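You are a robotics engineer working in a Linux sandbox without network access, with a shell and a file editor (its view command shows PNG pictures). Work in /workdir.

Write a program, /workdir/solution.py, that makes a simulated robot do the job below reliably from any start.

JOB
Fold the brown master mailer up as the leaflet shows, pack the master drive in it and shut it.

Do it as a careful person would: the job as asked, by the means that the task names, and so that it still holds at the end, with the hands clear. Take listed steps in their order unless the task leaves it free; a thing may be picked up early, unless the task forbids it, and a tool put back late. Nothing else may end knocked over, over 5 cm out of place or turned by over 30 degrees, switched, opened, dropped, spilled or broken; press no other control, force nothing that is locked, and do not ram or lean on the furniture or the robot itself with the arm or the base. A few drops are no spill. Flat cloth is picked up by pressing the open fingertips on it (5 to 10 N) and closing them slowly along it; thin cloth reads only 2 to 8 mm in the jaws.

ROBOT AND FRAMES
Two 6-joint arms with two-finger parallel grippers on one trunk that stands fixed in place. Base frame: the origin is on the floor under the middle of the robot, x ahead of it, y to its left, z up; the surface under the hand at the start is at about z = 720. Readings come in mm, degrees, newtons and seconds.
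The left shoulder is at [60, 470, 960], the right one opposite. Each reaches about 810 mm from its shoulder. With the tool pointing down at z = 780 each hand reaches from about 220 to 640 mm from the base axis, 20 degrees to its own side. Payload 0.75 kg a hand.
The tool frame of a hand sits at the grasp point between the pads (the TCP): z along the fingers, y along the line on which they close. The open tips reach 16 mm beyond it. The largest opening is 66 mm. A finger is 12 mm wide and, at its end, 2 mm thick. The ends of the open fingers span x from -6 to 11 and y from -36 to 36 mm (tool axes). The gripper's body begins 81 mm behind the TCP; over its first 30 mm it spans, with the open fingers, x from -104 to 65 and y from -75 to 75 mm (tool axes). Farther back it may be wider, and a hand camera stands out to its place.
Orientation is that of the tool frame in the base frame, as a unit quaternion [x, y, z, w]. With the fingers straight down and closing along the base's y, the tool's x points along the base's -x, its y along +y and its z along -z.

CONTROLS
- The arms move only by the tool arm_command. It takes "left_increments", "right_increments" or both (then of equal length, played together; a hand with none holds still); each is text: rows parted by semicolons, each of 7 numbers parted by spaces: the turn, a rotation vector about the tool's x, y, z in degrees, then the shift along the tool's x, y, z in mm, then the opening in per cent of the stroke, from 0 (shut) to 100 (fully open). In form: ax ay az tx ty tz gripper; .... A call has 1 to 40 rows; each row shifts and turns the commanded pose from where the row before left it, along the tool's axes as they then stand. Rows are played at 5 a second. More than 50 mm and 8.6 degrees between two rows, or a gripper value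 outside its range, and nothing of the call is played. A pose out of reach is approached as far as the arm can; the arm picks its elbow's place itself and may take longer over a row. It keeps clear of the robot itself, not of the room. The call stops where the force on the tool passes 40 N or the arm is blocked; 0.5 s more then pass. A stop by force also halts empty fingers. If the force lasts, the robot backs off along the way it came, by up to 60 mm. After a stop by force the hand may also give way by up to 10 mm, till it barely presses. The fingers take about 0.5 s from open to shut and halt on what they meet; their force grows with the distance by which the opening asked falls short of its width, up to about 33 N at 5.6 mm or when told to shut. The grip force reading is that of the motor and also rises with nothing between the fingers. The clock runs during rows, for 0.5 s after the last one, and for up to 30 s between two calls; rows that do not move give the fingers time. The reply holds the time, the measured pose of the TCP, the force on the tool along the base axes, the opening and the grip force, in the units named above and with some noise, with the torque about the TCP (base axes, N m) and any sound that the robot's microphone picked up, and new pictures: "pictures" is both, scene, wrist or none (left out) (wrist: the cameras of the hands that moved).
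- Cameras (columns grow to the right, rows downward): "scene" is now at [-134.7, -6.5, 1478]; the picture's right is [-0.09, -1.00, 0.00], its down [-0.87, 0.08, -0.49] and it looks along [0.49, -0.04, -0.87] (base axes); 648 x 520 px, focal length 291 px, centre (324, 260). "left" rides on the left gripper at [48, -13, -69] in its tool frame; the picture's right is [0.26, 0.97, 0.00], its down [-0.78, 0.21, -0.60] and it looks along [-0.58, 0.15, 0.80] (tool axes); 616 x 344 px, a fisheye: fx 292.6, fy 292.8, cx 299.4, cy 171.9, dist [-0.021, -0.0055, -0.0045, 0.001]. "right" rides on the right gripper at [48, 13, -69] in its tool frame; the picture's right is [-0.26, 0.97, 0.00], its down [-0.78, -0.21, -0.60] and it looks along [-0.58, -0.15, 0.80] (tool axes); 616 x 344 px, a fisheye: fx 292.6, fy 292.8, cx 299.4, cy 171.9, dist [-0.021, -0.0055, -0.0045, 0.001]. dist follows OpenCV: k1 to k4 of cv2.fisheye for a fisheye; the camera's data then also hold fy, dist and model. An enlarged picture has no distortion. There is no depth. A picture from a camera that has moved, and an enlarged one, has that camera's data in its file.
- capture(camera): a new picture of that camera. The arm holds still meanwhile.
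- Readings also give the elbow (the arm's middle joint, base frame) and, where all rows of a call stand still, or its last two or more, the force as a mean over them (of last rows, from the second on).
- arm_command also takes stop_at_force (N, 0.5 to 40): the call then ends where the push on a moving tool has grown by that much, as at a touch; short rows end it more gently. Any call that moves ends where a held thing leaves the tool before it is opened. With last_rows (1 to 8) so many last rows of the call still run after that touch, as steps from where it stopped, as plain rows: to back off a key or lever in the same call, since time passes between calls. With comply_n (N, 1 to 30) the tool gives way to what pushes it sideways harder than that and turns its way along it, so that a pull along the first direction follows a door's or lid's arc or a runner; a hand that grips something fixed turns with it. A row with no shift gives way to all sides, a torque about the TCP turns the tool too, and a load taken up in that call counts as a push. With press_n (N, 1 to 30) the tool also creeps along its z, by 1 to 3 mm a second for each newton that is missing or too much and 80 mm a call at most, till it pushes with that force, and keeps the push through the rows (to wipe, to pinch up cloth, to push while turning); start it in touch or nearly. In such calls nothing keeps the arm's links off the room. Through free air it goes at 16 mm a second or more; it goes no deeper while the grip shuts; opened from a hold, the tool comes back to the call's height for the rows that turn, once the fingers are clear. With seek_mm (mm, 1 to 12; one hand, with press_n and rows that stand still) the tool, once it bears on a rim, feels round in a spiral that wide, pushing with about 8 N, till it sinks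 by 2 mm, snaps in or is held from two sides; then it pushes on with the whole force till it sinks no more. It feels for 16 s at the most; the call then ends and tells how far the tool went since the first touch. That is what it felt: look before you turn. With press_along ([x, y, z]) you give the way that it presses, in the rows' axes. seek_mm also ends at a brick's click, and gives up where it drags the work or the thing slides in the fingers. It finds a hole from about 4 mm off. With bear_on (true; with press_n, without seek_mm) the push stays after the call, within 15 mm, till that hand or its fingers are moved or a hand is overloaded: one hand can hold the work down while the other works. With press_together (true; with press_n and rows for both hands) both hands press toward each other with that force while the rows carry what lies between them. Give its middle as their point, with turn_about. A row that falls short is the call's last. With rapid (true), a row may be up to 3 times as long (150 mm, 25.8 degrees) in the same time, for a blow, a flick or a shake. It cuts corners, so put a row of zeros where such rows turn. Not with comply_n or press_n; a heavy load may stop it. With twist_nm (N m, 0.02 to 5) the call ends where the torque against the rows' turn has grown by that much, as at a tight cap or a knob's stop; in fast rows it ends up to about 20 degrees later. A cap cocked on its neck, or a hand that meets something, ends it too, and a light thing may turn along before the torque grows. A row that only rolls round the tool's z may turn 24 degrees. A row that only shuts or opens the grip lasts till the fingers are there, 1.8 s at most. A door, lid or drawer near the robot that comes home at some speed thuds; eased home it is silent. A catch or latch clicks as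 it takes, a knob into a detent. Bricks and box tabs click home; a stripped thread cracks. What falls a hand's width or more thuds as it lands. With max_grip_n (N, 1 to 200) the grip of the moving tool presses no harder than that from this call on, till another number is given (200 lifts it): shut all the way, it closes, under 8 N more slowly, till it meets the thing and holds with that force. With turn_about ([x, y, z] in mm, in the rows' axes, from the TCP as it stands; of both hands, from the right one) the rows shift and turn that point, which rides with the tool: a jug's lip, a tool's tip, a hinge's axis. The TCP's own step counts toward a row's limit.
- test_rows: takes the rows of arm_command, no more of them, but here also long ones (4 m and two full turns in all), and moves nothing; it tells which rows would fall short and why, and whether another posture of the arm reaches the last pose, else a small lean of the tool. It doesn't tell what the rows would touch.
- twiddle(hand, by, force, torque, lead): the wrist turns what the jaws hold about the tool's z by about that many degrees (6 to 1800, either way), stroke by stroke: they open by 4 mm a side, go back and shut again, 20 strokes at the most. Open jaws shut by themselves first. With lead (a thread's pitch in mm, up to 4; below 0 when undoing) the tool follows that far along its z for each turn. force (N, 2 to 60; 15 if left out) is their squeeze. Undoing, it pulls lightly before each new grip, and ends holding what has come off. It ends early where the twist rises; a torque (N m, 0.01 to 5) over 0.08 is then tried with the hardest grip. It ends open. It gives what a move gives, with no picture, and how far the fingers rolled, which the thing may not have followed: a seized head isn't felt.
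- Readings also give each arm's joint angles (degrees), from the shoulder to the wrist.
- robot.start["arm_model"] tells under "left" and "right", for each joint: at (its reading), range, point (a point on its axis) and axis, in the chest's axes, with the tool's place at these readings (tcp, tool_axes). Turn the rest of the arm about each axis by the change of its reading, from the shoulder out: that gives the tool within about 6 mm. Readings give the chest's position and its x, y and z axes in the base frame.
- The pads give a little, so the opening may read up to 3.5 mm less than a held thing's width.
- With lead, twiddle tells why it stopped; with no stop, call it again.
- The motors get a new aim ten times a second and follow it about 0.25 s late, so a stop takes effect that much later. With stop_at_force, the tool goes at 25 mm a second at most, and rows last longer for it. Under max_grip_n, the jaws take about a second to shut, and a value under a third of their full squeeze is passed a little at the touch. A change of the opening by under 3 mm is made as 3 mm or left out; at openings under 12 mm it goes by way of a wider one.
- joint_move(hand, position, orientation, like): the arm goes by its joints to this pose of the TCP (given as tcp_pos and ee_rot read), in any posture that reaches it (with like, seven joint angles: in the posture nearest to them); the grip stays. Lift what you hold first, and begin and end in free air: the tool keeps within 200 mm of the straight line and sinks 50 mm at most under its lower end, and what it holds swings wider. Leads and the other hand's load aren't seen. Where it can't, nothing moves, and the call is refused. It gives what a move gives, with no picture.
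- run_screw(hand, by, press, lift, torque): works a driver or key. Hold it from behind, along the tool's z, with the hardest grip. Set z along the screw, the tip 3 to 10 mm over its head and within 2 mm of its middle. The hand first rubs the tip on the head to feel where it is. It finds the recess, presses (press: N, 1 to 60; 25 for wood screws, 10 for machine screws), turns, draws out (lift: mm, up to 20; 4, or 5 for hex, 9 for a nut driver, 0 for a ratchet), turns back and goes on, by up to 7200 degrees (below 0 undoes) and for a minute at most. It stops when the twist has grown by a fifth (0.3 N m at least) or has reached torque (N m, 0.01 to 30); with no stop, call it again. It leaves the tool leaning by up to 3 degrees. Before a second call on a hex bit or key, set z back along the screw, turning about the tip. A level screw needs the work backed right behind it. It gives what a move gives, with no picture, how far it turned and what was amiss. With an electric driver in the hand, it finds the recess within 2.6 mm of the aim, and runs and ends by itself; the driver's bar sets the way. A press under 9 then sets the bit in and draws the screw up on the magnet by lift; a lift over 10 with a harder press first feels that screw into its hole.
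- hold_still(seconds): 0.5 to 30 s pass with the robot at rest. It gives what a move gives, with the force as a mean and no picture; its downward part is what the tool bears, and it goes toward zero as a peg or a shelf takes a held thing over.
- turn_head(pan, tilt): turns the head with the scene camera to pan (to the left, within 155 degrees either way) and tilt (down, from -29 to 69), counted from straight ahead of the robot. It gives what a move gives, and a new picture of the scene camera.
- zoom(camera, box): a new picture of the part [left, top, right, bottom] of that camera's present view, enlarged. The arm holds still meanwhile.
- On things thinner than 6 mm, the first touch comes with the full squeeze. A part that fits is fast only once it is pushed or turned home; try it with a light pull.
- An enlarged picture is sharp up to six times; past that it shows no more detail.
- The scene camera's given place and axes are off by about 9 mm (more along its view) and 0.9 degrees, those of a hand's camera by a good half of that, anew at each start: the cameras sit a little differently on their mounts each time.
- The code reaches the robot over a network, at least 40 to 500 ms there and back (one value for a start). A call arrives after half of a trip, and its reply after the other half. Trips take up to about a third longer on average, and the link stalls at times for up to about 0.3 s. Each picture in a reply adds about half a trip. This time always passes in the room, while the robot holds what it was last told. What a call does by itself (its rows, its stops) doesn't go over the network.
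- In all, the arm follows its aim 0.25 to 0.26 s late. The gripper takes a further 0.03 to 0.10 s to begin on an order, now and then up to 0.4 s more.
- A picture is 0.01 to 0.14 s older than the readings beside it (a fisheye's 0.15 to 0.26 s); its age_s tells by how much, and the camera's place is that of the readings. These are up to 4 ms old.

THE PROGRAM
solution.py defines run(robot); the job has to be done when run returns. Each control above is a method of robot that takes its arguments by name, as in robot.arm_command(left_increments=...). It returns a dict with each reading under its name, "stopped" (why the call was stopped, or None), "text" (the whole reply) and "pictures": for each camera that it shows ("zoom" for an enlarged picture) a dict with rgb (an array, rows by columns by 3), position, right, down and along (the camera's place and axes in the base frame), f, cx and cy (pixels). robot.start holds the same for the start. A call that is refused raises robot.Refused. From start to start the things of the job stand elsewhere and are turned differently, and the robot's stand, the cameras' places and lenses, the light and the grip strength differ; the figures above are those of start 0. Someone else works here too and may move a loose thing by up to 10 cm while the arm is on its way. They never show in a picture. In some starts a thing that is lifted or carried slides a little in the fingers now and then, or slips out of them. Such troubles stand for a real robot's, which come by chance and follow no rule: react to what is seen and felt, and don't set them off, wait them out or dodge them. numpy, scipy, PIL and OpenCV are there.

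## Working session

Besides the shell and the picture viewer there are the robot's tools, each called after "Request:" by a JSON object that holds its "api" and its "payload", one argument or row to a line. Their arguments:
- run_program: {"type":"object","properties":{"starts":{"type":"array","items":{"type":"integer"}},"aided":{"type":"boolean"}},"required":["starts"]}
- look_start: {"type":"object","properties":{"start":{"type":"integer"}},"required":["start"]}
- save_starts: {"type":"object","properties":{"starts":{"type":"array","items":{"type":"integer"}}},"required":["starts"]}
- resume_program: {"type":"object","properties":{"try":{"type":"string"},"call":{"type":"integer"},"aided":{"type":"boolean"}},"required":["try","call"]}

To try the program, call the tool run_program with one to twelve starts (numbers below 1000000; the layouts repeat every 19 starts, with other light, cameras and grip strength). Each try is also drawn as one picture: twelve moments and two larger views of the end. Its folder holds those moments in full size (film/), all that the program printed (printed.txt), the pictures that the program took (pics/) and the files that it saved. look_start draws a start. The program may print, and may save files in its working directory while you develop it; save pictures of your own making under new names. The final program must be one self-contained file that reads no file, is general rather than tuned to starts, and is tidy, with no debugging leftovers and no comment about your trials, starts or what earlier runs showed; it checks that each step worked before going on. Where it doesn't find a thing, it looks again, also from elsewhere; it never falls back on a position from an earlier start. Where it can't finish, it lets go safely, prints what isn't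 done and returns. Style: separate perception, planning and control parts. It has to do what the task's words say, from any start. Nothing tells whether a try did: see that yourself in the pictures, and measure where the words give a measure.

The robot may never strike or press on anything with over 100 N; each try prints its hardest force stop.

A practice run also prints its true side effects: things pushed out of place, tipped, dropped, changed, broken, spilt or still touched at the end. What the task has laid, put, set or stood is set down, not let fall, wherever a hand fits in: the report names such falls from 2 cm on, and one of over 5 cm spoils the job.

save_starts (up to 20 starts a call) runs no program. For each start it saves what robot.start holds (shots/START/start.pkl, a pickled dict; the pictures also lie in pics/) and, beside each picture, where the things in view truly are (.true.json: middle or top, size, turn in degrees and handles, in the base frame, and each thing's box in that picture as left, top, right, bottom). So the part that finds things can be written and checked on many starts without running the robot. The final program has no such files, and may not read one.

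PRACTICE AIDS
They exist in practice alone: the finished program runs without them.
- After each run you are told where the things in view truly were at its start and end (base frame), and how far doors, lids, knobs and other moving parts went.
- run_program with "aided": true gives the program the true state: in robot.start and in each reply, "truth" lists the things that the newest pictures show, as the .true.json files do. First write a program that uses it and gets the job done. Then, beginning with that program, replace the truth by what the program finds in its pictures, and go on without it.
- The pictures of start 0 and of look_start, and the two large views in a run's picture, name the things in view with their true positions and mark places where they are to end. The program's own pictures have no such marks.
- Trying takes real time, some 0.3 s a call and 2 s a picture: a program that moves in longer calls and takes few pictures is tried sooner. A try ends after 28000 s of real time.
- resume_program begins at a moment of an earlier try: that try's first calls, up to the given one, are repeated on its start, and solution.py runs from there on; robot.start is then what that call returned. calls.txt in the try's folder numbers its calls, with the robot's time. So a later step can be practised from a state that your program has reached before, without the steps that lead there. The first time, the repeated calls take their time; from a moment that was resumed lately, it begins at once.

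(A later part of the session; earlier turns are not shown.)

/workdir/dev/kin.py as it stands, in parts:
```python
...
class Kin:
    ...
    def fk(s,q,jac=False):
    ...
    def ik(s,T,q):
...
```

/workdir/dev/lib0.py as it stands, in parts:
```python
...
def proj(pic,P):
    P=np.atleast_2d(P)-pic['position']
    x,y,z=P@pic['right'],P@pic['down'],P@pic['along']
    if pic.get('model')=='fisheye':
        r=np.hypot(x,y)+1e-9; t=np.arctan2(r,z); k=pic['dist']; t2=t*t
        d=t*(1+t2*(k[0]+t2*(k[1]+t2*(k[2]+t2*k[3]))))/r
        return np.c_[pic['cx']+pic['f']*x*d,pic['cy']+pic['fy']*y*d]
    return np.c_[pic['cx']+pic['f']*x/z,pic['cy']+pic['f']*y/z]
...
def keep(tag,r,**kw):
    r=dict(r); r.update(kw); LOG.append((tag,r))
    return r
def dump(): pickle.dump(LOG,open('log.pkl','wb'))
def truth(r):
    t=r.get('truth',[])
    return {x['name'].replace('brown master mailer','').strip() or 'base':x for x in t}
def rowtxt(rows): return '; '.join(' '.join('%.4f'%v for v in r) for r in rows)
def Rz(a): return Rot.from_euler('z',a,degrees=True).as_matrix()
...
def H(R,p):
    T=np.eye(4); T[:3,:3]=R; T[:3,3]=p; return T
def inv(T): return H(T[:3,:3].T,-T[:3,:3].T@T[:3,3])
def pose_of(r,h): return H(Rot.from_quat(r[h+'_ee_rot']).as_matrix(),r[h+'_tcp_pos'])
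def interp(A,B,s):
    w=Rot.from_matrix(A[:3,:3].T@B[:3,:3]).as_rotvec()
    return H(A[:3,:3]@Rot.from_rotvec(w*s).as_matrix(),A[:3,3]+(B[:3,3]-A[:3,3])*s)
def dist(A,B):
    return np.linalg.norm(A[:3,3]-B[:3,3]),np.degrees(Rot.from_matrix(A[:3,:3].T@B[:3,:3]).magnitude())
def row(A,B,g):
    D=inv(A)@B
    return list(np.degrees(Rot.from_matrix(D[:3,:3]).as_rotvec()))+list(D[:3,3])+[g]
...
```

Request:
{"api": "run_program", "payload": {
  "starts": [12,3,6],
  "aided": true
}}

```text
start 12: the program ran to its end; ended at 110 s after 80 calls; force stops 1, the hardest at 40 N; side effects: none; picture: runs/005_start12/film.png
truly, at the start (base frame, mm): brown master mailer middle [315.0, 104.0, 721.0], turned -88.0 degrees; master drive middle [510.0, -174.0, 730.0], turned -57.0 degrees; brown master mailer inside top [319.0, 104.0, 723.0], turned -88.0 degrees; brown master mailer right inner wall middle [322.0, -70.0, 721.0], turned to 0.0 degrees (shut 90.0, open 0.0); brown master mailer right wall top middle [321.0, -41.0, 721.0], turned to 0.0 degrees (shut 90.0, open 0.0); brown master mailer right outer wall middle [320.0, -11.0, 721.0], turned to -0.0 degrees (shut 90.0, open 0.0); brown master mailer left back ear middle [392.0, 217.0, 721.0], turned to 0.0 degrees (shut 90.0, open 0.0); brown master mailer left outer wall middle [310.0, 219.0, 721.0], turned to -0.0 degrees (shut 90.0, open 0.0); brown master mailer back wall middle [398.0, 107.0, 721.0], turned to -0.0 degrees (shut 90.0, open 0.0); brown master mailer left wall top middle [309.0, 249.0, 721.0], turned to 0.0 degrees (shut 90.0, open 0.0); brown master mailer right back ear middle [401.0, -2.0, 721.0], turned to 0.0 degrees (shut 90.0, open 0.0); brown master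 mailer right front ear middle [238.0, -9.0, 721.0], turned to -0.0 degrees (shut 90.0, open 0.0); brown master mailer left lid wing middle [477.0, 207.0, 721.0], turned to 0.0 degrees (shut 90.0, open 0.0); brown master mailer left inner wall middle [308.0, 278.0, 721.0], turned to 0.0 degrees (shut 90.0, open 0.0); brown master mailer lid middle [479.0, 110.0, 721.0], turned to -0.0 degrees (shut 90.0, open 0.0); brown master mailer left front ear middle [229.0, 210.0, 721.0], turned to -0.0 degrees (shut 90.0, open 0.0)
truly, at the end (base frame, mm): brown master mailer middle [319.0, 96.0, 722.0], turned -88.0 degrees; master drive middle [510.0, -174.0, 730.0], turned -57.0 degrees; brown master mailer inside top [323.0, 96.0, 723.0], turned -88.0 degrees; microphone grille middle [270.0, -345.0, 753.0], turned -90.0 degrees; microphone sleeve middle [450.0, -345.0, 768.0], turned -90.0 degrees; microphone capsule middle [360.0, -345.0, 745.0], turned -90.0 degrees; brown master mailer back wall middle [402.0, 99.0, 722.0], turned to 0.0 degrees (shut 90.0, open 0.0); brown master mailer right outer wall middle [324.0, -19.0, 722.0], turned to 0.0 degrees (shut 90.0, open 0.0); brown master mailer right back ear middle [405.0, -10.0, 722.0], turned to 0.0 degrees (shut 90.0, open 0.0); brown master mailer front wall middle [236.0, 92.0, 722.0], turned to 0.1 degrees (shut 90.0, open 0.0); brown master mailer right wall top middle [325.0, -49.0, 722.0], turned to -0.0 degrees (shut 90.0, open 0.0); brown master mailer right front ear middle [242.0, -17.0, 722.0], turned to 0.0 degrees (shut 90.0, open 0.0); valve microphone chassis middle [380.0, -485.0, 796.0], turned -90.0 degrees; brown master mailer right inner wall middle [326.0, -78.0, 722.0], turned to -0.0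 degrees (shut 90.0, open 0.0); brown master mailer lid middle [483.0, 103.0, 722.0], turned to -0.0 degrees (shut 90.0, open 0.0); brown master mailer left outer wall middle [314.0, 211.0, 722.0], turned to 0.4 degrees (shut 90.0, open 0.0)
truly, parts that move: brown master mailer right inner wall turns from 90 (shut) to 0 (open) degrees: 0 at the start, 0 to 0 on the way, -0 at the end; brown master mailer right wall top turns from 90 (shut) to 0 (open) degrees: 0 at the start, 0 to 0 on the way, -0 at the end; brown master mailer right outer wall turns from 90 (shut) to 0 (open) degrees: -0 at the start, -0 to 0.1 on the way, 0 at the end; brown master mailer left back ear turns from 90 (shut) to 0 (open) degrees: 0 at the start, 0 to 0.3 on the way, 0.3 at the end; brown master mailer left outer wall turns from 90 (shut) to 0 (open) degrees: -0 at the start, -0 to 0.4 on the way, 0.4 at the end; brown master mailer back wall turns from 90 (shut) to 0 (open) degrees: -0 at the start, -0 to -0 on the way, 0 at the end; brown master mailer left wall top turns from 90 (shut) to 0 (open) degrees: 0 at the start, 0 to 0 on the way, -0 at the end; brown master mailer right back ear turns from 90 (shut) to 0 (open) degrees: 0 at the start, 0 to 0 on the way, 0 at the end
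t 80.34159016609192
780 [329.0, 101.6, 778.1] [0.5, -1.1, 1.1] [-0.001, 1.0, 0.004, -0.002]
750 [328.3, 102.9, 747.7] [0.5, -0.6, 2.2] [-0.001, 1.0, 0.004, -0.002]
745 [327.2, 104.2, 740.9] [-1.2, 1.4, 1.1] [-0.001, 1.0, 0.008, -0.004]
740 [327.1, 104.1, 737.5] [-2.2, 2.0, 5.5] [-0.001, 1.0, 0.007, -0.003]
735 [327.9, 103.4, 737.4] [-4.3, 5.0, 17.4] [-0.002, 1.0, 0.005, -0.003]
730 [328.7, 102.6, 737.3] [-6.1, 8.5, 23.7] [-0.002, 1.0, 0.002, -0.001]
STOPPED stopped in row 1 (left hand): the force on the tool passed its limit at 40 N (the readings are from after the stop); the commanded pose is now the measured one
725 [330.3, 100.4, 737.6] [-0.5, -0.1, 0.3] [-0.002, 1.0, 0.0, 0.002]
720 [330.7, 100.0, 737.5] [-1.6, 2.3, 4.8] [-0.002, 1.0, -0.001, 0.003]
715 [331.1, 99.6, 737.6] [-3.1, 5.2, 13.9] [-0.002, 1.0, -0.003, 0.003]
710 [332.1, 98.2, 737.3] [-5.8, 8.4, 23.5] [-0.002, 1.0, -0.004, 0.005]
715 [332.2, 98.0, 737.3] [-4.3, 6.5, 18.2] [-0.002, 1.0, -0.004, 0.005]
720 [332.1, 98.0, 737.5] [-1.1, 2.2, 8.0] [-0.002, 1.0, -0.004, 0.005]
725 [331.7, 98.4, 737.6] [2.1, -2.1, 4.3] [-0.002, 1.0, -0.003, 0.004]
730 [330.1, 100.6, 737.6] [1.7, -2.0, -2.2] [-0.002, 1.0, 0.003, 0.0]
740 [329.3, 101.7, 744.4] [2.9, -2.0, -3.0] [-0.002, 1.0, 0.005, -0.002]
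750 [329.0, 101.9, 754.2] [2.5, -2.5, -1.0] [-0.002, 1.0, 0.005, -0.002]
760 [328.9, 102.0, 764.4] [2.8, -3.2, -1.7] [-0.002, 1.0, 0.005, -0.002]
770 [328.2, 102.9, 773.9] [2.0, -3.0, -2.1] [-0.002, 1.0, 0.006, -0.003]
t 152.08749079704285

start 3: the program ran to its end; ended at 82 s after 71 calls; force stops 1, the hardest at 48 N; side effects: none; picture: runs/005_start3/film.png
truly, at the start (base frame, mm): brown master mailer middle [303.0, 135.0, 721.0], turned -63.0 degrees; master drive middle [293.0, -152.0, 730.0], turned -99.0 degrees; brown master mailer inside top [306.0, 137.0, 723.0], turned -63.0 degrees; brown master mailer right inner wall middle [381.0, -20.0, 721.0], turned to 0.0 degrees (shut 90.0, open 0.0); brown master mailer right wall top middle [367.0, 6.0, 721.0], turned to 0.0 degrees (shut 90.0, open 0.0); brown master mailer right outer wall middle [354.0, 33.0, 721.0], turned to -0.0 degrees (shut 90.0, open 0.0); brown master mailer right front ear middle [279.0, 1.0, 721.0], turned to -0.0 degrees (shut 90.0, open 0.0); brown master mailer right back ear middle [425.0, 74.0, 721.0], turned to 0.0 degrees (shut 90.0, open 0.0); brown master mailer front wall middle [229.0, 98.0, 721.0], turned to 0.0 degrees (shut 90.0, open 0.0); brown master mailer left back ear middle [327.0, 270.0, 721.0], turned to 0.0 degrees (shut 90.0, open 0.0); brown master mailer back wall middle [377.0, 173.0, 721.0], turned to -0.0 degrees (shut 90.0, open 0.0); brown master mailer left outer wall middle [251.0, 238.0, 721.0], turned to -0.0 degrees (shut 90.0, open 0.0); brown master mailer left lid wing middle [408.0, 296.0, 721.0], turned to 0.0 degrees (shut 90.0, open 0.0); brown master mailer left wall top middle [238.0, 265.0, 721.0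], turned to 0.0 degrees (shut 90.0, open 0.0); brown master mailer right lid wing middle [494.0, 123.0, 721.0], turned to 0.0 degrees (shut 90.0, open 0.0); brown master mailer lid middle [450.0, 209.0, 721.0], turned to -0.0 degrees (shut 90.0, open 0.0)
truly, at the end (base frame, mm): brown master mailer middle [306.0, 133.0, 721.0], turned -64.0 degrees; master drive middle [293.0, -152.0, 730.0], turned -99.0 degrees; brown master mailer inside top [310.0, 135.0, 723.0], turned -64.0 degrees; brown master mailer right outer wall middle [357.0, 30.0, 722.0], turned to 0.3 degrees (shut 90.0, open 0.0); brown master mailer front wall middle [232.0, 96.0, 722.0], turned to 0.2 degrees (shut 90.0, open 0.0); brown master mailer back wall middle [381.0, 170.0, 722.0], turned to 0.0 degrees (shut 90.0, open 0.0); brown master mailer right wall top middle [371.0, 3.0, 722.0], turned to -0.0 degrees (shut 90.0, open 0.0); brown master mailer right front ear middle [282.0, -1.0, 722.0], turned to 0.0 degrees (shut 90.0, open 0.0); brown master mailer right back ear middle [428.0, 71.0, 722.0], turned to 0.0 degrees (shut 90.0, open 0.0); brown master mailer right inner wall middle [384.0, -23.0, 722.0], turned to -0.0 degrees (shut 90.0, open 0.0); microphone grille middle [270.0, -345.0, 753.0], turned -90.0 degrees; brown master mailer left outer wall middle [255.0, 236.0, 722.0], turned to 0.1 degrees (shut 90.0, open 0.0); brown master mailer left front ear middle [184.0, 195.0, 722.0], turned to 0.1 degrees (shut 90.0, open 0.0); brown master mailer lid middle [454.0, 206.0, 722.0], turned to -0.0 degrees (shut 90.0, open 0.0); brown master mailer left back ear middle [331.0, 268.0, 722.0], turned to 0.1 degrees (shut 90.0, open 0.0); microphone sleeve middle [450.0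, -345.0, 768.0], turned -90.0 degrees
truly, parts that move: brown master mailer right inner wall turns from 90 (shut) to 0 (open) degrees: 0 at the start, 0 to 0 on the way, -0 at the end; brown master mailer right wall top turns from 90 (shut) to 0 (open) degrees: 0 at the start, 0 to 0 on the way, -0 at the end; brown master mailer right outer wall turns from 90 (shut) to 0 (open) degrees: -0 at the start, -0 to 0.3 on the way, 0.3 at the end; brown master mailer right front ear turns from 90 (shut) to 0 (open) degrees: -0 at the start, -0 to -0 on the way, 0 at the end; brown master mailer right back ear turns from 90 (shut) to 0 (open) degrees: 0 at the start, 0 to 0 on the way, 0 at the end; brown master mailer front wall turns from 90 (shut) to 0 (open) degrees: 0 at the start, 0 to 0.2 on the way, 0.2 at the end; brown master mailer left back ear turns from 90 (shut) to 0 (open) degrees: 0 at the start, 0 to 0.1 on the way, 0.1 at the end; brown master mailer back wall turns from 90 (shut) to 0 (open) degrees: -0 at the start, -0 to 0.1 on the way, 0 at the end
t 72.71671199798584
780 [328.6, 101.1, 778.7] [0.7, 0.2, 1.7] [-0.001, 1.0, 0.003, -0.004]
750 [328.2, 100.8, 748.0] [0.4, -0.6, 1.9] [0.0, 1.0, 0.003, -0.004]
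745 [327.4, 101.6, 741.9] [-0.2, 0.5, 1.3] [0.0, 1.0, 0.003, -0.004]
740 [327.4, 101.6, 741.0] [-3.5, 4.5, 12.5] [0.0, 1.0, 0.003, -0.004]
735 [328.0, 100.5, 740.8] [-4.5, 5.9, 23.0] [0.0, 1.0, 0.002, -0.003]
730 [328.8, 99.7, 740.8] [-8.1, 10.1, 30.2] [0.001, 1.0, -0.001, -0.001]
725 [329.8, 98.5, 740.7] [-8.8, 13.1, 34.0] [0.001, 1.0, -0.004, 0.001]
STOPPED stopped in row 1 (left hand): the force on the tool passed its limit at 48 N (the readings are from after the stop); the commanded pose is now the measured one
720 [330.6, 96.8, 741.0] [-0.1, 0.8, -0.6] [0.002, 1.0, -0.008, 0.003]
715 [330.7, 96.5, 740.8] [-1.8, 2.5, 4.7] [0.002, 1.0, -0.008, 0.003]
710 [331.2, 95.6, 740.7] [-4.4, 6.7, 15.7] [0.002, 1.0, -0.01, 0.004]
715 [331.3, 95.6, 740.7] [-2.9, 3.5, 10.3] [0.002, 1.0, -0.01, 0.004]
720 [331.2, 95.9, 740.7] [1.2, -2.2, 0.4] [0.002, 1.0, -0.009, 0.004]
725 [330.0, 97.4, 740.6] [0.9, -1.6, -1.2] [0.002, 1.0, -0.005, 0.001]
730 [329.2, 98.9, 742.9] [2.4, -2.9, -2.7] [0.002, 1.0, -0.002, -0.001]
740 [329.8, 98.6, 753.2] [2.0, -3.0, -2.9] [0.002, 1.0, -0.003, 0.0]
750 [329.7, 98.7, 763.2] [2.8, -2.8, -2.2] [0.002, 1.0, -0.003, 0.0]
760 [329.6, 99.3, 772.5] [2.1, -2.3, -2.6] [0.002, 1.0, -0.002, -0.001]
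770 [329.3, 99.7, 782.6] [2.6, -1.1, -2.4] [0.002, 1.0, -0.001, -0.001]
t 119.64918446540833

start 6: the program ran to its end; ended at 84 s after 71 calls; force stops 1, the hardest at 40 N; side effects: none; picture: runs/005_start6/film.png
truly, at the start (base frame, mm): brown master mailer middle [278.0, 118.0, 721.0], turned -83.0 degrees; master drive middle [467.0, -90.0, 730.0], turned 107.0 degrees; brown master mailer inside top [282.0, 118.0, 723.0], turned -83.0 degrees; brown master mailer left back ear middle [347.0, 236.0, 721.0], turned to 0.0 degrees (shut 90.0, open 0.0); brown master mailer left lid wing middle [432.0, 233.0, 721.0], turned to 0.0 degrees (shut 90.0, open 0.0); brown master mailer back wall middle [361.0, 127.0, 721.0], turned to -0.0 degrees (shut 90.0, open 0.0); brown master mailer left outer wall middle [265.0, 232.0, 721.0], turned to -0.0 degrees (shut 90.0, open 0.0); brown master mailer left wall top middle [261.0, 262.0, 721.0], turned to 0.0 degrees (shut 90.0, open 0.0); brown master mailer lid middle [442.0, 137.0, 721.0], turned to -0.0 degrees (shut 90.0, open 0.0); brown master mailer left inner wall middle [258.0, 291.0, 721.0], turned to 0.0 degrees (shut 90.0, open 0.0); brown master mailer right inner wall middle [299.0, -55.0, 721.0], turned to 0.0 degrees (shut 90.0, open 0.0); brown master mailer right wall top middle [295.0, -26.0, 721.0], turned to 0.0 degrees (shut 90.0, open 0.0); brown master mailer right outer wall middle [292.0, 3.0, 721.0], turned to -0.0 degrees (shut 90.0, open 0.0); brown master mailer tuck flap middle [519.0, 146.0, 721.0], turned to -0.0 degrees (shut 90.0, open 0.0); brown master mailer left front ear middle [184.0, 217.0, 721.0], turned to -0.0 degrees (shut 90.0, open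 0.0); brown master mailer right back ear middle [372.0, 18.0, 721.0], turned to 0.0 degrees (shut 90.0, open 0.0)
truly, at the end (base frame, mm): brown master mailer middle [281.0, 115.0, 721.0], turned -83.0 degrees; master drive middle [467.0, -90.0, 730.0], turned 107.0 degrees; brown master mailer inside top [285.0, 115.0, 723.0], turned -83.0 degrees; brown master mailer back wall middle [363.0, 125.0, 722.0], turned to 0.0 degrees (shut 90.0, open 0.0); brown master mailer right back ear middle [375.0, 16.0, 722.0], turned to 0.0 degrees (shut 90.0, open 0.0); brown master mailer right outer wall middle [294.0, 1.0, 722.0], turned to 0.1 degrees (shut 90.0, open 0.0); brown master mailer lid middle [444.0, 134.0, 722.0], turned to -0.0 degrees (shut 90.0, open 0.0); brown master mailer front wall middle [199.0, 106.0, 722.0], turned to 0.1 degrees (shut 90.0, open 0.0); brown master mailer left back ear middle [349.0, 233.0, 722.0], turned to 0.0 degrees (shut 90.0, open 0.0); brown master mailer right wall top middle [297.0, -29.0, 722.0], turned to -0.0 degrees (shut 90.0, open 0.0); brown master mailer left outer wall middle [268.0, 229.0, 722.0], turned to 0.2 degrees (shut 90.0, open 0.0); brown master mailer right lid wing middle [456.0, 39.0, 722.0], turned to -0.0 degrees (shut 90.0, open 0.0); microphone grille middle [270.0, -295.0, 753.0], turned -90.0 degrees; brown master mailer right front ear middle [212.0, -3.0, 722.0], turned to 0.0 degrees (shut 90.0, open 0.0); brown master mailer right inner wall middle [301.0, -58.0, 722.0], turned to -0.0 degrees (shut 90.0, open 0.0); brown master mailer left lid wing middle [434.0, 230.0, 722.0], turned to 0.0 degrees (shut 90.0, open 0.0)
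truly, parts that move: brown master mailer left back ear turns from 90 (shut) to 0 (open) degrees: 0 at the start, 0 to 0 on the way, 0 at the end; brown master mailer left lid wing turns from 90 (shut) to 0 (open) degrees: 0 at the start, 0 to 0 on the way, 0 at the end; brown master mailer back wall turns from 90 (shut) to 0 (open) degrees: -0 at the start, -0 to 0.1 on the way, 0 at the end; brown master mailer left outer wall turns from 90 (shut) to 0 (open) degrees: -0 at the start, -0 to 0.2 on the way, 0.2 at the end; brown master mailer left wall top turns from 90 (shut) to 0 (open) degrees: 0 at the start, 0 to 0 on the way, -0 at the end; brown master mailer lid turns from 90 (shut) to 0 (open) degrees: -0 at the start, -0.1 to -0 on the way, -0 at the end; brown master mailer left inner wall turns from 90 (shut) to 0 (open) degrees: 0 at the start, 0 to 0 on the way, 0 at the end; brown master mailer right inner wall turns from 90 (shut) to 0 (open) degrees: 0 at the start, 0 to 0 on the way, -0 at the end
t 73.81479907035828
780 [329.8, 100.0, 779.0] [0.3, -1.3, 0.9] [0.0, 1.0, 0.004, -0.003]
750 [328.8, 101.5, 748.1] [-0.3, -0.1, 1.5] [0.0, 1.0, 0.004, -0.003]
745 [328.5, 101.8, 743.6] [0.9, -0.3, 0.9] [0.0, 1.0, 0.003, -0.003]
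740 [327.7, 102.9, 739.6] [-1.7, 2.4, 9.0] [0.0, 1.0, 0.006, -0.004]
735 [327.9, 102.7, 739.4] [-5.9, 8.5, 20.7] [0.001, 1.0, 0.005, -0.004]
730 [328.7, 101.8, 739.6] [-8.0, 9.5, 27.4] [0.001, 1.0, 0.004, -0.002]
STOPPED stopped in row 1 (left hand): the force on the tool passed its limit at 40 N (the readings are from after the stop); the commanded pose is now the measured one
725 [330.4, 99.8, 740.0] [1.2, -1.7, 0.3] [0.003, 1.0, -0.001, 0.002]
720 [330.9, 99.0, 739.9] [-0.9, -0.1, 6.0] [0.003, 1.0, -0.004, 0.003]
715 [331.2, 98.6, 739.9] [-2.3, 3.7, 13.3] [0.003, 1.0, -0.004, 0.004]
710 [331.7, 98.0, 739.7] [-4.7, 7.2, 20.8] [0.003, 1.0, -0.006, 0.005]
715 [331.7, 97.9, 739.7] [-4.1, 4.5, 17.4] [0.003, 1.0, -0.006, 0.005]
720 [331.6, 98.0, 739.9] [0.2, -1.8, 6.7] [0.003, 1.0, -0.006, 0.005]
725 [331.3, 98.7, 740.2] [2.7, -3.5, 1.0] [0.002, 1.0, -0.005, 0.004]
730 [329.4, 101.4, 740.1] [2.1, -2.5, -1.5] [0.002, 1.0, 0.002, 0.0]
740 [327.3, 104.0, 746.2] [1.2, -1.7, -2.6] [0.002, 1.0, 0.009, -0.005]
750 [327.9, 103.4, 756.3] [2.2, -3.7, -2.6] [0.002, 1.0, 0.008, -0.004]
760 [327.0, 104.5, 764.3] [0.9, -1.0, -1.9] [0.002, 1.0, 0.011, -0.006]
770 [327.3, 104.2, 774.9] [0.4, -2.2, -2.8] [0.002, 1.0, 0.01, -0.005]
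t 121.1567451953888
```

```bash
cd /workdir; tail -n 30 runs/005*/printed.txt; tail -qn1 runs/005*/calls.txt
```

```text
==> runs/005_start12/printed.txt <==
t 80.34159016609192
780 [329.0, 101.6, 778.1] [0.5, -1.1, 1.1] [-0.001, 1.0, 0.004, -0.002]
750 [328.3, 102.9, 747.7] [0.5, -0.6, 2.2] [-0.001, 1.0, 0.004, -0.002]
745 [327.2, 104.2, 740.9] [-1.2, 1.4, 1.1] [-0.001, 1.0, 0.008, -0.004]
740 [327.1, 104.1, 737.5] [-2.2, 2.0, 5.5] [-0.001, 1.0, 0.007, -0.003]
735 [327.9, 103.4, 737.4] [-4.3, 5.0, 17.4] [-0.002, 1.0, 0.005, -0.003]
730 [328.7, 102.6, 737.3] [-6.1, 8.5, 23.7] [-0.002, 1.0, 0.002, -0.001]
STOPPED stopped in row 1 (left hand): the force on the tool passed its limit at 40 N (the readings are from after the stop); the commanded pose is now the measured one
725 [330.3, 100.4, 737.6] [-0.5, -0.1, 0.3] [-0.002, 1.0, 0.0, 0.002]
720 [330.7, 100.0, 737.5] [-1.6, 2.3, 4.8] [-0.002, 1.0, -0.001, 0.003]
715 [331.1, 99.6, 737.6] [-3.1, 5.2, 13.9] [-0.002, 1.0, -0.003, 0.003]
710 [332.1, 98.2, 737.3] [-5.8, 8.4, 23.5] [-0.002, 1.0, -0.004, 0.005]
715 [332.2, 98.0, 737.3] [-4.3, 6.5, 18.2] [-0.002, 1.0, -0.004, 0.005]
720 [332.1, 98.0, 737.5] [-1.1, 2.2, 8.0] [-0.002, 1.0, -0.004, 0.005]
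725 [331.7, 98.4, 737.6] [2.1, -2.1, 4.3] [-0.002, 1.0, -0.003, 0.004]
730 [330.1, 100.6, 737.6] [1.7, -2.0, -2.2] [-0.002, 1.0, 0.003, 0.0]
740 [329.3, 101.7, 744.4] [2.9, -2.0, -3.0] [-0.002, 1.0, 0.005, -0.002]
750 [329.0, 101.9, 754.2] [2.5, -2.5, -1.0] [-0.002, 1.0, 0.005, -0.002]
760 [328.9, 102.0, 764.4] [2.8, -3.2, -1.7] [-0.002, 1.0, 0.005, -0.002]
770 [328.2, 102.9, 773.9] [2.0, -3.0, -2.1] [-0.002, 1.0, 0.006, -0.003]
t 152.08749079704285

==> runs/005_start3/printed.txt <==
t 72.71671199798584
780 [328.6, 101.1, 778.7] [0.7, 0.2, 1.7] [-0.001, 1.0, 0.003, -0.004]
750 [328.2, 100.8, 748.0] [0.4, -0.6, 1.9] [0.0, 1.0, 0.003, -0.004]
745 [327.4, 101.6, 741.9] [-0.2, 0.5, 1.3] [0.0, 1.0, 0.003, -0.004]
740 [327.4, 101.6, 741.0] [-3.5, 4.5, 12.5] [0.0, 1.0, 0.003, -0.004]
735 [328.0, 100.5, 740.8] [-4.5, 5.9, 23.0] [0.0, 1.0, 0.002, -0.003]
730 [328.8, 99.7, 740.8] [-8.1, 10.1, 30.2] [0.001, 1.0, -0.001, -0.001]
725 [329.8, 98.5, 740.7] [-8.8, 13.1, 34.0] [0.001, 1.0, -0.004, 0.001]
STOPPED stopped in row 1 (left hand): the force on the tool passed its limit at 48 N (the readings are from after the stop); the commanded pose is now the measured one
720 [330.6, 96.8, 741.0] [-0.1, 0.8, -0.6] [0.002, 1.0, -0.008, 0.003]
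715 [330.7, 96.5, 740.8] [-1.8, 2.5, 4.7] [0.002, 1.0, -0.008, 0.003]
710 [331.2, 95.6, 740.7] [-4.4, 6.7, 15.7] [0.002, 1.0, -0.01, 0.004]
715 [331.3, 95.6, 740.7] [-2.9, 3.5, 10.3] [0.002, 1.0, -0.01, 0.004]
720 [331.2, 95.9, 740.7] [1.2, -2.2, 0.4] [0.002, 1.0, -0.009, 0.004]
725 [330.0, 97.4, 740.6] [0.9, -1.6, -1.2] [0.002, 1.0, -0.005, 0.001]
730 [329.2, 98.9, 742.9] [2.4, -2.9, -2.7] [0.002, 1.0, -0.002, -0.001]
740 [329.8, 98.6, 753.2] [2.0, -3.0, -2.9] [0.002, 1.0, -0.003, 0.0]
750 [329.7, 98.7, 763.2] [2.8, -2.8, -2.2] [0.002, 1.0, -0.003, 0.0]
760 [329.6, 99.3, 772.5] [2.1, -2.3, -2.6] [0.002, 1.0, -0.002, -0.001]
770 [329.3, 99.7, 782.6] [2.6, -1.1, -2.4] [0.002, 1.0, -0.001, -0.001]
t 119.64918446540833

==> runs/005_start6/printed.txt <==
t 73.81479907035828
780 [329.8, 100.0, 779.0] [0.3, -1.3, 0.9] [0.0, 1.0, 0.004, -0.003]
750 [328.8, 101.5, 748.1] [-0.3, -0.1, 1.5] [0.0, 1.0, 0.004, -0.003]
745 [328.5, 101.8, 743.6] [0.9, -0.3, 0.9] [0.0, 1.0, 0.003, -0.003]
740 [327.7, 102.9, 739.6] [-1.7, 2.4, 9.0] [0.0, 1.0, 0.006, -0.004]
735 [327.9, 102.7, 739.4] [-5.9, 8.5, 20.7] [0.001, 1.0, 0.005, -0.004]
730 [328.7, 101.8, 739.6] [-8.0, 9.5, 27.4] [0.001, 1.0, 0.004, -0.002]
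STOPPED stopped in row 1 (left hand): the force on the tool passed its limit at 40 N (the readings are from after the stop); the commanded pose is now the measured one
725 [330.4, 99.8, 740.0] [1.2, -1.7, 0.3] [0.003, 1.0, -0.001, 0.002]
720 [330.9, 99.0, 739.9] [-0.9, -0.1, 6.0] [0.003, 1.0, -0.004, 0.003]
715 [331.2, 98.6, 739.9] [-2.3, 3.7, 13.3] [0.003, 1.0, -0.004, 0.004]
710 [331.7, 98.0, 739.7] [-4.7, 7.2, 20.8] [0.003, 1.0, -0.006, 0.005]
715 [331.7, 97.9, 739.7] [-4.1, 4.5, 17.4] [0.003, 1.0, -0.006, 0.005]
720 [331.6, 98.0, 739.9] [0.2, -1.8, 6.7] [0.003, 1.0, -0.006, 0.005]
725 [331.3, 98.7, 740.2] [2.7, -3.5, 1.0] [0.002, 1.0, -0.005, 0.004]
730 [329.4, 101.4, 740.1] [2.1, -2.5, -1.5] [0.002, 1.0, 0.002, 0.0]
740 [327.3, 104.0, 746.2] [1.2, -1.7, -2.6] [0.002, 1.0, 0.009, -0.005]
750 [327.9, 103.4, 756.3] [2.2, -3.7, -2.6] [0.002, 1.0, 0.008, -0.004]
760 [327.0, 104.5, 764.3] [0.9, -1.0, -1.9] [0.002, 1.0, 0.011, -0.006]
770 [327.3, 104.2, 774.9] [0.4, -2.2, -2.8] [0.002, 1.0, 0.01, -0.005]
t 121.1567451953888
80 109.8 s zoom
71 81.8 s arm_command
71 83.7 s arm_command
```

```bash
cd /workdir; cat > dev/an6.py <<'E'
exec(open('dev/lib0.py').read()); exec(open('dev/kin.py').read())
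np.set_printoptions(precision=2)
L=pickle.load(open('runs/005_start12/log.pkl','rb'))
ims=[]
for t,r in L:
    if t.startswith('zoom'):
        pic=r['pictures']['zoom']; T=r['T']; S=3.5
        zs=np.arange(-190,40,1/S); ws=np.arange(-120,120,1/S); Z,W=np.meshgrid(zs,ws)
        P=np.stack([0*Z,W,Z],-1) if t=='zooma' else np.stack([W,0*Z,Z],-1)
        q=proj(pic,P.reshape(-1,3)@T[:3,:3].T+T[:3,3]).reshape(Z.shape+(2,)).astype(np.float32)
        im=cv2.remap(pic['rgb'],q[...,0]-.5,q[...,1]-.5,cv2.INTER_CUBIC)
        im=(255*(im/255.)**.55).astype(np.uint8)
        for z in range(-180,40,20):
            for w in range(-100,101,20): cv2.drawMarker(im,(int((z+190)*S),int((w+120)*S)),(255,0,0) if z and w else (0,0,255),0,5)
        ims.append(im)
cv2.imwrite('pics/t.png',np.hstack([ims[1],ims[3]])[...,::-1])
cv2.imwrite('pics/t2.png',np.hstack([ims[0][150:700,200:],ims[2][150:700,200:]])[...,::-1])
for run in ['005_start12','005_start3','005_start6']:
  L=pickle.load(open(f'runs/{run}/log.pkl','rb'))
  for h in ['left','right']:
    K=Kin(L[0][1]['arm_model'][h]); prev=None; rows=[]
    for tag,r in L[1:]:
        if tag!='rnd': continue
        qm=np.radians(np.array(r[h+'_joint angles'])[K.idx]); M=pose_of(r,h)
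        qm,_=K.ik(M,qm); qc,e=K.ik(r['cmd'][h],qm); F,J,P=K.fk(qm,True)
        # gravity-like levers: moment of unit weight at the wrist and hand about each joint
        lev=np.array([np.cross((P[4] if j<3 else F[:3,3])*.7+F[:3,3]*.3-P[j],[0,0,-1.])@J[3:,j] for j in range(6)])
        if prev is not None: rows.append(np.r_[np.degrees(qc-qm),np.degrees(qm-prev),lev])
        prev=qm
    rows=np.array(rows); s=run[4:]+h[0]
    for j in range(6):
        s+=' |'
        for sg in (1,-1):
            m=rows[:,6+j]*sg>.4; x=rows[m,12+j]; y=rows[m,j]
            if j in (1,2): k=(x@y)/(x@x); s+=' %.2f(%.2f)'%(k*np.mean(np.abs(rows[:,12+j])),np.std(y-k*x))
            elif j in (3,4): k=np.polyfit(x/100,y,1); s+=' %.2f%+.2fL(%.2f)'%(k[1],k[0],np.std(y-np.polyval(k,x/100)))
            else: s+=' %.2f(%.2f)'%(y.mean(),y.std())
    print(s)
print(rows[:,12:].mean(0),rows[:,12:].std(0))
E
python3 dev/an6.py
```

```text
start12l | 0.10(0.10) -0.19(0.10) | -0.17(0.16) -1.69(0.13) | -0.09(0.21) -1.01(0.25) | 0.35-0.11L(0.32) -0.44-0.48L(0.24) | 0.29-0.14L(0.19) -0.04+0.08L(0.26) | 0.23(0.29) -0.17(0.26)
start12r | 0.20(0.12) -0.12(0.11) | -0.22(0.18) -1.60(0.15) | 0.03(0.25) -0.96(0.19) | 0.25-0.34L(0.31) -0.44-0.43L(0.24) | 0.19-0.09L(0.18) -0.25-0.25L(0.25) | 0.25(0.26) -0.34(0.36)
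start3l | 0.17(0.09) -0.10(0.09) | -0.19(0.14) -1.60(0.12) | 0.02(0.12) -1.10(0.22) | 0.27-0.19L(0.22) -0.46-0.34L(0.25) | 0.32+0.02L(0.21) -0.17+0.05L(0.22) | 0.34(0.21) -0.16(0.31)
start3r | 0.22(0.08) -0.14(0.12) | -0.22(0.13) -1.65(0.10) | 0.08(0.16) -0.97(0.20) | 0.23-0.52L(0.27) -0.44-0.56L(0.22) | 0.24-0.01L(0.15) -0.32-0.10L(0.20) | 0.20(0.33) -0.38(0.28)
start6l | 0.11(0.08) -0.12(0.13) | -0.14(0.18) -1.83(0.12) | 0.14(0.22) -1.05(0.32) | 0.43+0.01L(0.17) -0.34-0.42L(0.17) | 0.31-0.10L(0.26) -0.13+0.23L(0.21) | 0.10(0.29) -0.21(0.27)
start6r | 0.14(0.12) -0.09(0.15) | -0.14(0.24) -1.57(0.17) | -0.03(0.29) -0.83(0.32) | 0.24-0.44L(0.38) -0.36-0.51L(0.23) | 0.22-0.37L(0.30) -0.33-0.25L(0.28) | 0.00(0.43) -0.45(0.41)
[  0.   417.17 264.85 -60.38 -10.69   0.03] [ 0.   73.84 17.6  30.74 36.11  0.02]
```

View /workdir/pics/t.png

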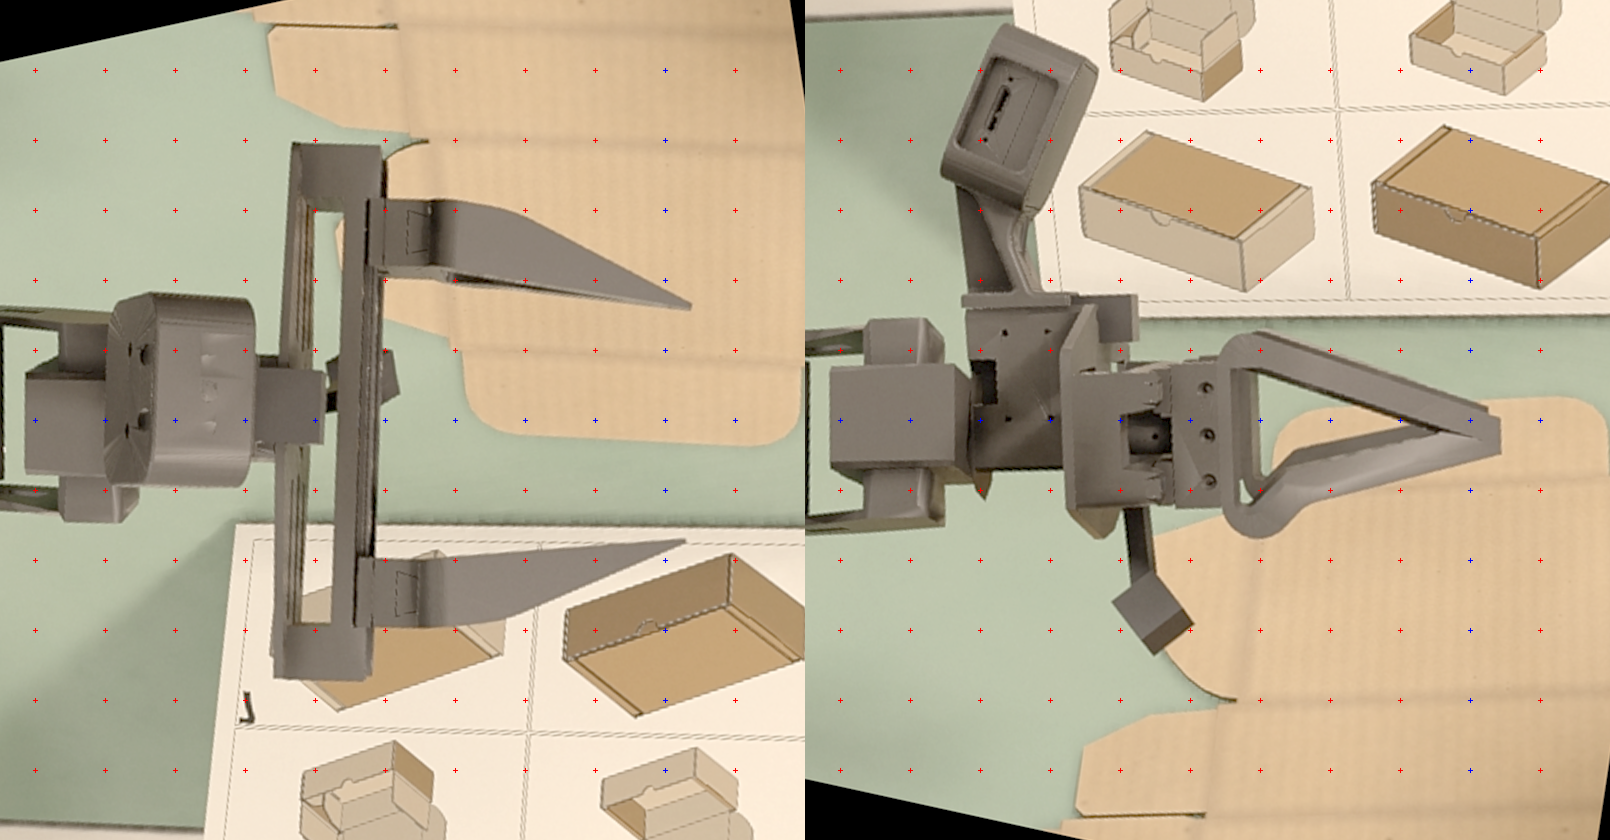

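```bash
cd /workdir; cat > dev/ctl.py <<'E'
SG={'left':1,'right':-1}
TIPX,TIPZ=3.,16.
def unit(v): v=np.array(v,float); return v/np.linalg.norm(v)
def tool(tip,z,y,side=0.,tx=TIPX):
    z=unit(z); y=np.array(y,float); y=unit(y-z*(y@z)); R=np.c_[np.cross(y,z),y,z]
    return H(R,np.array(tip,float)-R@[tx,side,TIPZ])
class Hand:
    def __init__(s,name,model):
        s.name=name; s.kin=Kin(model); s.q=s.kin.q0.copy(); s.s=np.zeros(6); s.grip=100
        s.goal=s.kin.T0.copy(); s.cmd=s.goal.copy()
    def lag(s,q):
        F,J,P=s.kin.fk(q,True)
        lev=np.array([np.cross((P[4]*.7+F[:3,3]*.3 if j<3 else F[:3,3])-P[j],[0,0,-1.])@J[3:,j] for j in range(6)])
        mid=np.array([0,-.92*lev[1]/417,-.49*lev[2]/265,-.04-.0038*lev[3],.03,-.04])
        half=np.array([.13,.72*lev[1]/417,.49*lev[2]/265,.32,.22,.22])
        return np.radians(mid+half*s.s)
    def rows(s,path):
        out=[]
        for T,g in path:
            q,e=s.kin.ik(T,s.q)
            if e>.5 or q[2]<.2: raise RuntimeError('reach %s %s %s'%(s.name,T[:3,3],np.degrees(q)))
            s.s=np.clip(s.s+np.degrees(q-s.q)/.08,-1,1); s.q=q; s.goal=T; s.grip=g
            C=s.kin.fk(q+s.lag(q)); out.append(row(s.cmd,C,g)); s.cmd=C
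        return out
    def line(s,T,g=None,step=25,ang=6,frm=None):
        A=s.goal if frm is None else frm
        d,a=dist(A,T); n=max(1,int(np.ceil(d/step)),int(np.ceil(a/ang)))
        return [(interp(A,T,(i+1)/n),s.grip if g is None else g) for i in range(n)]
    def via(s,Ts,g=None,step=25,ang=6):
        out=[]; A=s.goal
        for T in Ts: out+=s.line(T,g,step,ang,A); A=T
        return out
    def sync(s,r):
        s.goal=pose_of(r,s.name); s.cmd=s.goal.copy()
        s.q=s.kin.ik(s.goal,np.radians(np.array(r[s.name+'_joint angles'])[s.kin.idx]))[0]
OUT=[]
def say(*a):
    OUT.append(' '.join(str(x) for x in a)); open('out.txt','w').write('\n'.join(OUT)+'\n')
AB={'front wall':'F','back wall':'B','lid':'lid','tuck flap':'tuck','left front ear':'lfe','left back ear':'lbe','right front ear':'rfe','right back ear':'rbe','left outer wall':'lo','left wall top':'lt','left inner wall':'li','right outer wall':'ro','right wall top':'rt','right inner wall':'ri','left lid wing':'lw','right lid wing':'rw'}
def tstr(r):
    T=truth(r); s=''
    if 'base' in T: b=T['base']; s='%s y%g t%g'%([int(v) for v in b['centre']],b['yaw'],b['tilt'])
    return s+''.join(' %s=%.0f'%(v,T[k]['now']) for k,v in AB.items() if k in T and abs(T[k]['now'])>=.5)
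def extra(r): return ' '.join(l for l in r['text'].split('\n') if not l.startswith(('left_','right_','chest','head','time','left joints allow','right joints allow')))
class Bot:
    def __init__(s,robot):
        s.r=robot; s.last=robot.start; s.n=0
        s.h={h:Hand(h,MODEL(robot)[h]) for h in SG}; s.L=s.h['left']; s.R=s.h['right']; s.TM=np.eye(4)
    def note(s,tag,r,hands=()):
        s.last=r; s.n+=1; t='%d %s %s'%(s.n,tag,tstr(r))
        for h in hands:
            M=pose_of(r,h); I=inv(s.TM); t+=' |%s tip%s err%s F%s o%.0f'%(h[0],(I@M@[TIPX,0,TIPZ,1])[:3],I[:3,:3]@(M[:3,3]-s.h[h].goal[:3,3]),(I[:3,:3]@r[h+'_wrist_force']).round(),r[h+'_opening'])
        say(t,extra(r)); keep(tag,r,goal={h:s.h[h].goal for h in SG}); return r
    def jm(s,h,T,tag='jm'):
        r=s.r.joint_move(hand=h,position=list(map(float,T[:3,3])),orientation=list(map(float,Rot.from_matrix(T[:3,:3]).as_quat())))
        s.h[h].sync(r); s.h[h].cmd=T.copy(); return s.note(tag,r,[h])
    def play(s,tag,pictures='none',**paths):
        n=max(len(p) for p in paths.values())
        paths={h:p+[p[-1]]*(n-len(p)) for h,p in paths.items()}
        for i in range(0,n,40):
            r=s.r.arm_command(pictures=pictures if i+40>=n else 'none',**{h+'_increments':rowtxt(s.h[h].rows(p[i:i+40])) for h,p in paths.items()})
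            if r['stopped']:
                for h in paths: s.h[h].sync(r)
            s.note(tag,r,paths)
            if r['stopped']: break
        return r
    def go(s,tag,g=None,step=25,ang=6,pictures='none',**tg):
        return s.play(tag,pictures,**{h:s.h[h].via(T if isinstance(T,list) else [T],g,step,ang) for h,T in tg.items()})
    def look(s,tag='scene'):
        r=s.r.capture(camera='scene'); s.cam=r['pictures']['scene']; return s.note(tag,r)
    def zoom(s,p,w,tag='zoom'):
        u=proj(s.cam,p)[0]; w=w*s.cam['f']/np.linalg.norm(p-s.cam['position'])
        return s.note(tag,s.r.zoom(camera='scene',box=[int(u[0]-w),int(u[1]-w*.8),int(u[0]+w),int(u[1]+w*.8)]))
    # mailer-frame helpers
    def setM(s,r):
        b=truth(r)['base']; s.TM=H(Rz(b['yaw']),[b['centre'][0],b['centre'][1],720])
    def P(s,*p): return (s.TM@np.r_[p,1])[:3]
def MODEL(robot): return robot.start['arm_model']
def run(robot):
    try: main(robot)
    finally: dump()
E
cat > dev/e4.py <<'E'
def main(robot):
    B=Bot(robot); B.setM(robot.start); B.cam=robot.start['pictures']['scene']
    M=lambda T:B.TM@T
    sd=lambda a:np.sin(np.radians(a)); cd=lambda a:np.cos(np.radians(a))
    hold=lambda u,v,z:M(tool([u,v,z],[-sd(25),0,-cd(25)],[-1,0,0]))
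    th=45
    sc=lambda u,z,th=45,v=0:M(tool([u,v,z],[sd(th),0,-cd(th)],[-1,0,0],side=34))
    B.jm('right',hold(30,0,130)); B.jm('left',sc(-215,90))
    B.go('hover',right=hold(30,0,20),g=0)
    B.go('hover',left=sc(-215,15))
    B.go('press',right=hold(30,0,-3),step=8)
    B.go('touch',left=sc(-215,-2),step=6)
    B.look()
    B.zoom(B.P(-170,0,20),110)
    for u in (-203,-198,-194,-190,-186):
        B.go('slide',left=sc(u,-2),step=3)
    B.zoom(B.P(-170,0,20),110)
    B.note('cap',robot.capture(camera='left'))
    for u,z in ((-185,4),(-184,10),(-180,20),(-172,35),(-160,45),(-145,45),(-130,45),(-115,45),(-100,45)):
        B.go('lift',left=sc(u,z),step=4)
        if z==20 or u==-115: B.zoom(B.P(-140,0,40),140)
    B.go('back',left=[sc(-130,45),sc(-190,70)],step=8)
    B.zoom(B.P(-140,0,40),140)
    B.note('still',robot.hold_still(seconds=5))
E
cat dev/lib0.py dev/kin.py dev/ctl.py dev/e4.py > solution.py
```

```text
(no output)
```

Request:
{"api": "run_program", "payload": {
  "starts": [14],
  "aided": true
}}

```text
start 14: the program ran to its end; ended at 47 s after 29 calls; force stops 1, the hardest at 46 N; side effects: master box is still touched; picture: runs/006_start14/film.png
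truly, at the start (base frame, mm): brown master mailer middle [320.0, -19.0, 721.0], turned -83.0 degrees; master drive middle [306.0, -287.0, 730.0], turned -85.0 degrees; brown master mailer inside top [324.0, -19.0, 723.0], turned -83.0 degrees; brown master mailer right inner wall middle [340.0, -192.0, 721.0], turned to 0.0 degrees (shut 90.0, open 0.0); brown master mailer right wall top middle [337.0, -163.0, 721.0], turned to 0.0 degrees (shut 90.0, open 0.0); brown master mailer right outer wall middle [333.0, -133.0, 721.0], turned to -0.0 degrees (shut 90.0, open 0.0); brown master mailer right front ear middle [252.0, -137.0, 721.0], turned to -0.0 degrees (shut 90.0, open 0.0); microphone grille middle [270.0, -445.0, 753.0], turned -90.0 degrees; brown master mailer left outer wall middle [307.0, 95.0, 721.0], turned to -0.0 degrees (shut 90.0, open 0.0); brown master mailer right back ear middle [414.0, -118.0, 721.0], turned to 0.0 degrees (shut 90.0, open 0.0); brown master mailer left front ear middle [226.0, 80.0, 721.0], turned to -0.0 degrees (shut 90.0, open 0.0); brown master mailer front wall middle [238.0, -29.0, 721.0], turned to 0.0 degrees (shut 90.0, open 0.0); microphone sleeve middle [450.0, -445.0, 768.0], turned -90.0 degrees; brown master mailer left wall top middle [303.0, 125.0, 721.0], turned to 0.0 degrees (shut 90.0, open 0.0); microphone capsule middle [360.0, -445.0, 745.0], turned -90.0 degrees; brown master mailer left inner wall middle [300.0, 154.0, 721.0], turned to 0.0 degrees (shut 90.0, open 0.0)
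truly, at the end (base frame, mm): brown master mailer middle [326.0, -27.0, 721.0], turned -83.0 degrees; master drive middle [306.0, -287.0, 730.0], turned -85.0 degrees; brown master mailer inside top [329.0, -26.0, 723.0], turned -83.0 degrees; brown master mailer back wall middle [408.0, -16.0, 721.0], turned to -0.0 degrees (shut 90.0, open 0.0); brown master mailer front wall middle [243.0, -37.0, 722.0], turned to 0.1 degrees (shut 90.0, open 0.0); brown master mailer right outer wall middle [340.0, -141.0, 721.0], turned to 0.0 degrees (shut 90.0, open 0.0); brown master mailer left inner wall middle [304.0, 146.0, 722.0], turned to -0.0 degrees (shut 90.0, open 0.0); brown master mailer left wall top middle [308.0, 117.0, 722.0], turned to -0.0 degrees (shut 90.0, open 0.0); brown master mailer right back ear middle [420.0, -125.0, 722.0], turned to 0.0 degrees (shut 90.0, open 0.0); brown master mailer right front ear middle [258.0, -146.0, 722.0], turned to 0.0 degrees (shut 90.0, open 0.0); brown master mailer right wall top middle [344.0, -171.0, 721.0], turned to -0.0 degrees (shut 90.0, open 0.0); brown master mailer left outer wall middle [311.0, 87.0, 722.0], turned to 0.0 degrees (shut 90.0, open 0.0); brown master mailer right inner wall middle [347.0, -200.0, 721.0], turned to -0.0 degrees (shut 90.0, open 0.0); brown master mailer left back ear middle [393.0, 92.0, 722.0], turned to 0.0 degrees (shut 90.0, open 0.0); brown master mailer left front ear middle [231.0, 72.0, 722.0], turned to -0.0 degrees (shut 90.0, open 0.0); brown master mailer lid middle [489.0, -6.0, 721.0], turned to 0.0 degrees (shut 90.0, open 0.0)
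truly, parts that move: brown master mailer right inner wall turns from 90 (shut) to 0 (open) degrees: 0 at the start, 0 to 0 on the way, -0 at the end; brown master mailer right wall top turns from 90 (shut) to 0 (open) degrees: 0 at the start, 0 to 0 on the way, -0 at the end; brown master mailer right outer wall turns from 90 (shut) to 0 (open) degrees: -0 at the start, -0 to -0 on the way, 0 at the end; brown master mailer right front ear turns from 90 (shut) to 0 (open) degrees: -0 at the start, -0 to -0 on the way, 0 at the end; brown master mailer left outer wall turns from 90 (shut) to 0 (open) degrees: -0 at the start, -0 to -0 on the way, 0 at the end; brown master mailer right back ear turns from 90 (shut) to 0 (open) degrees: 0 at the start, 0 to 0 on the way, 0 at the end; brown master mailer left front ear turns from 90 (shut) to 0 (open) degrees: -0 at the start, -0 to -0 on the way, -0 at the end; brown master mailer front wall turns from 90 (shut) to 0 (open) degrees: 0 at the start, 0 to 0.1 on the way, 0.1 at the end
```

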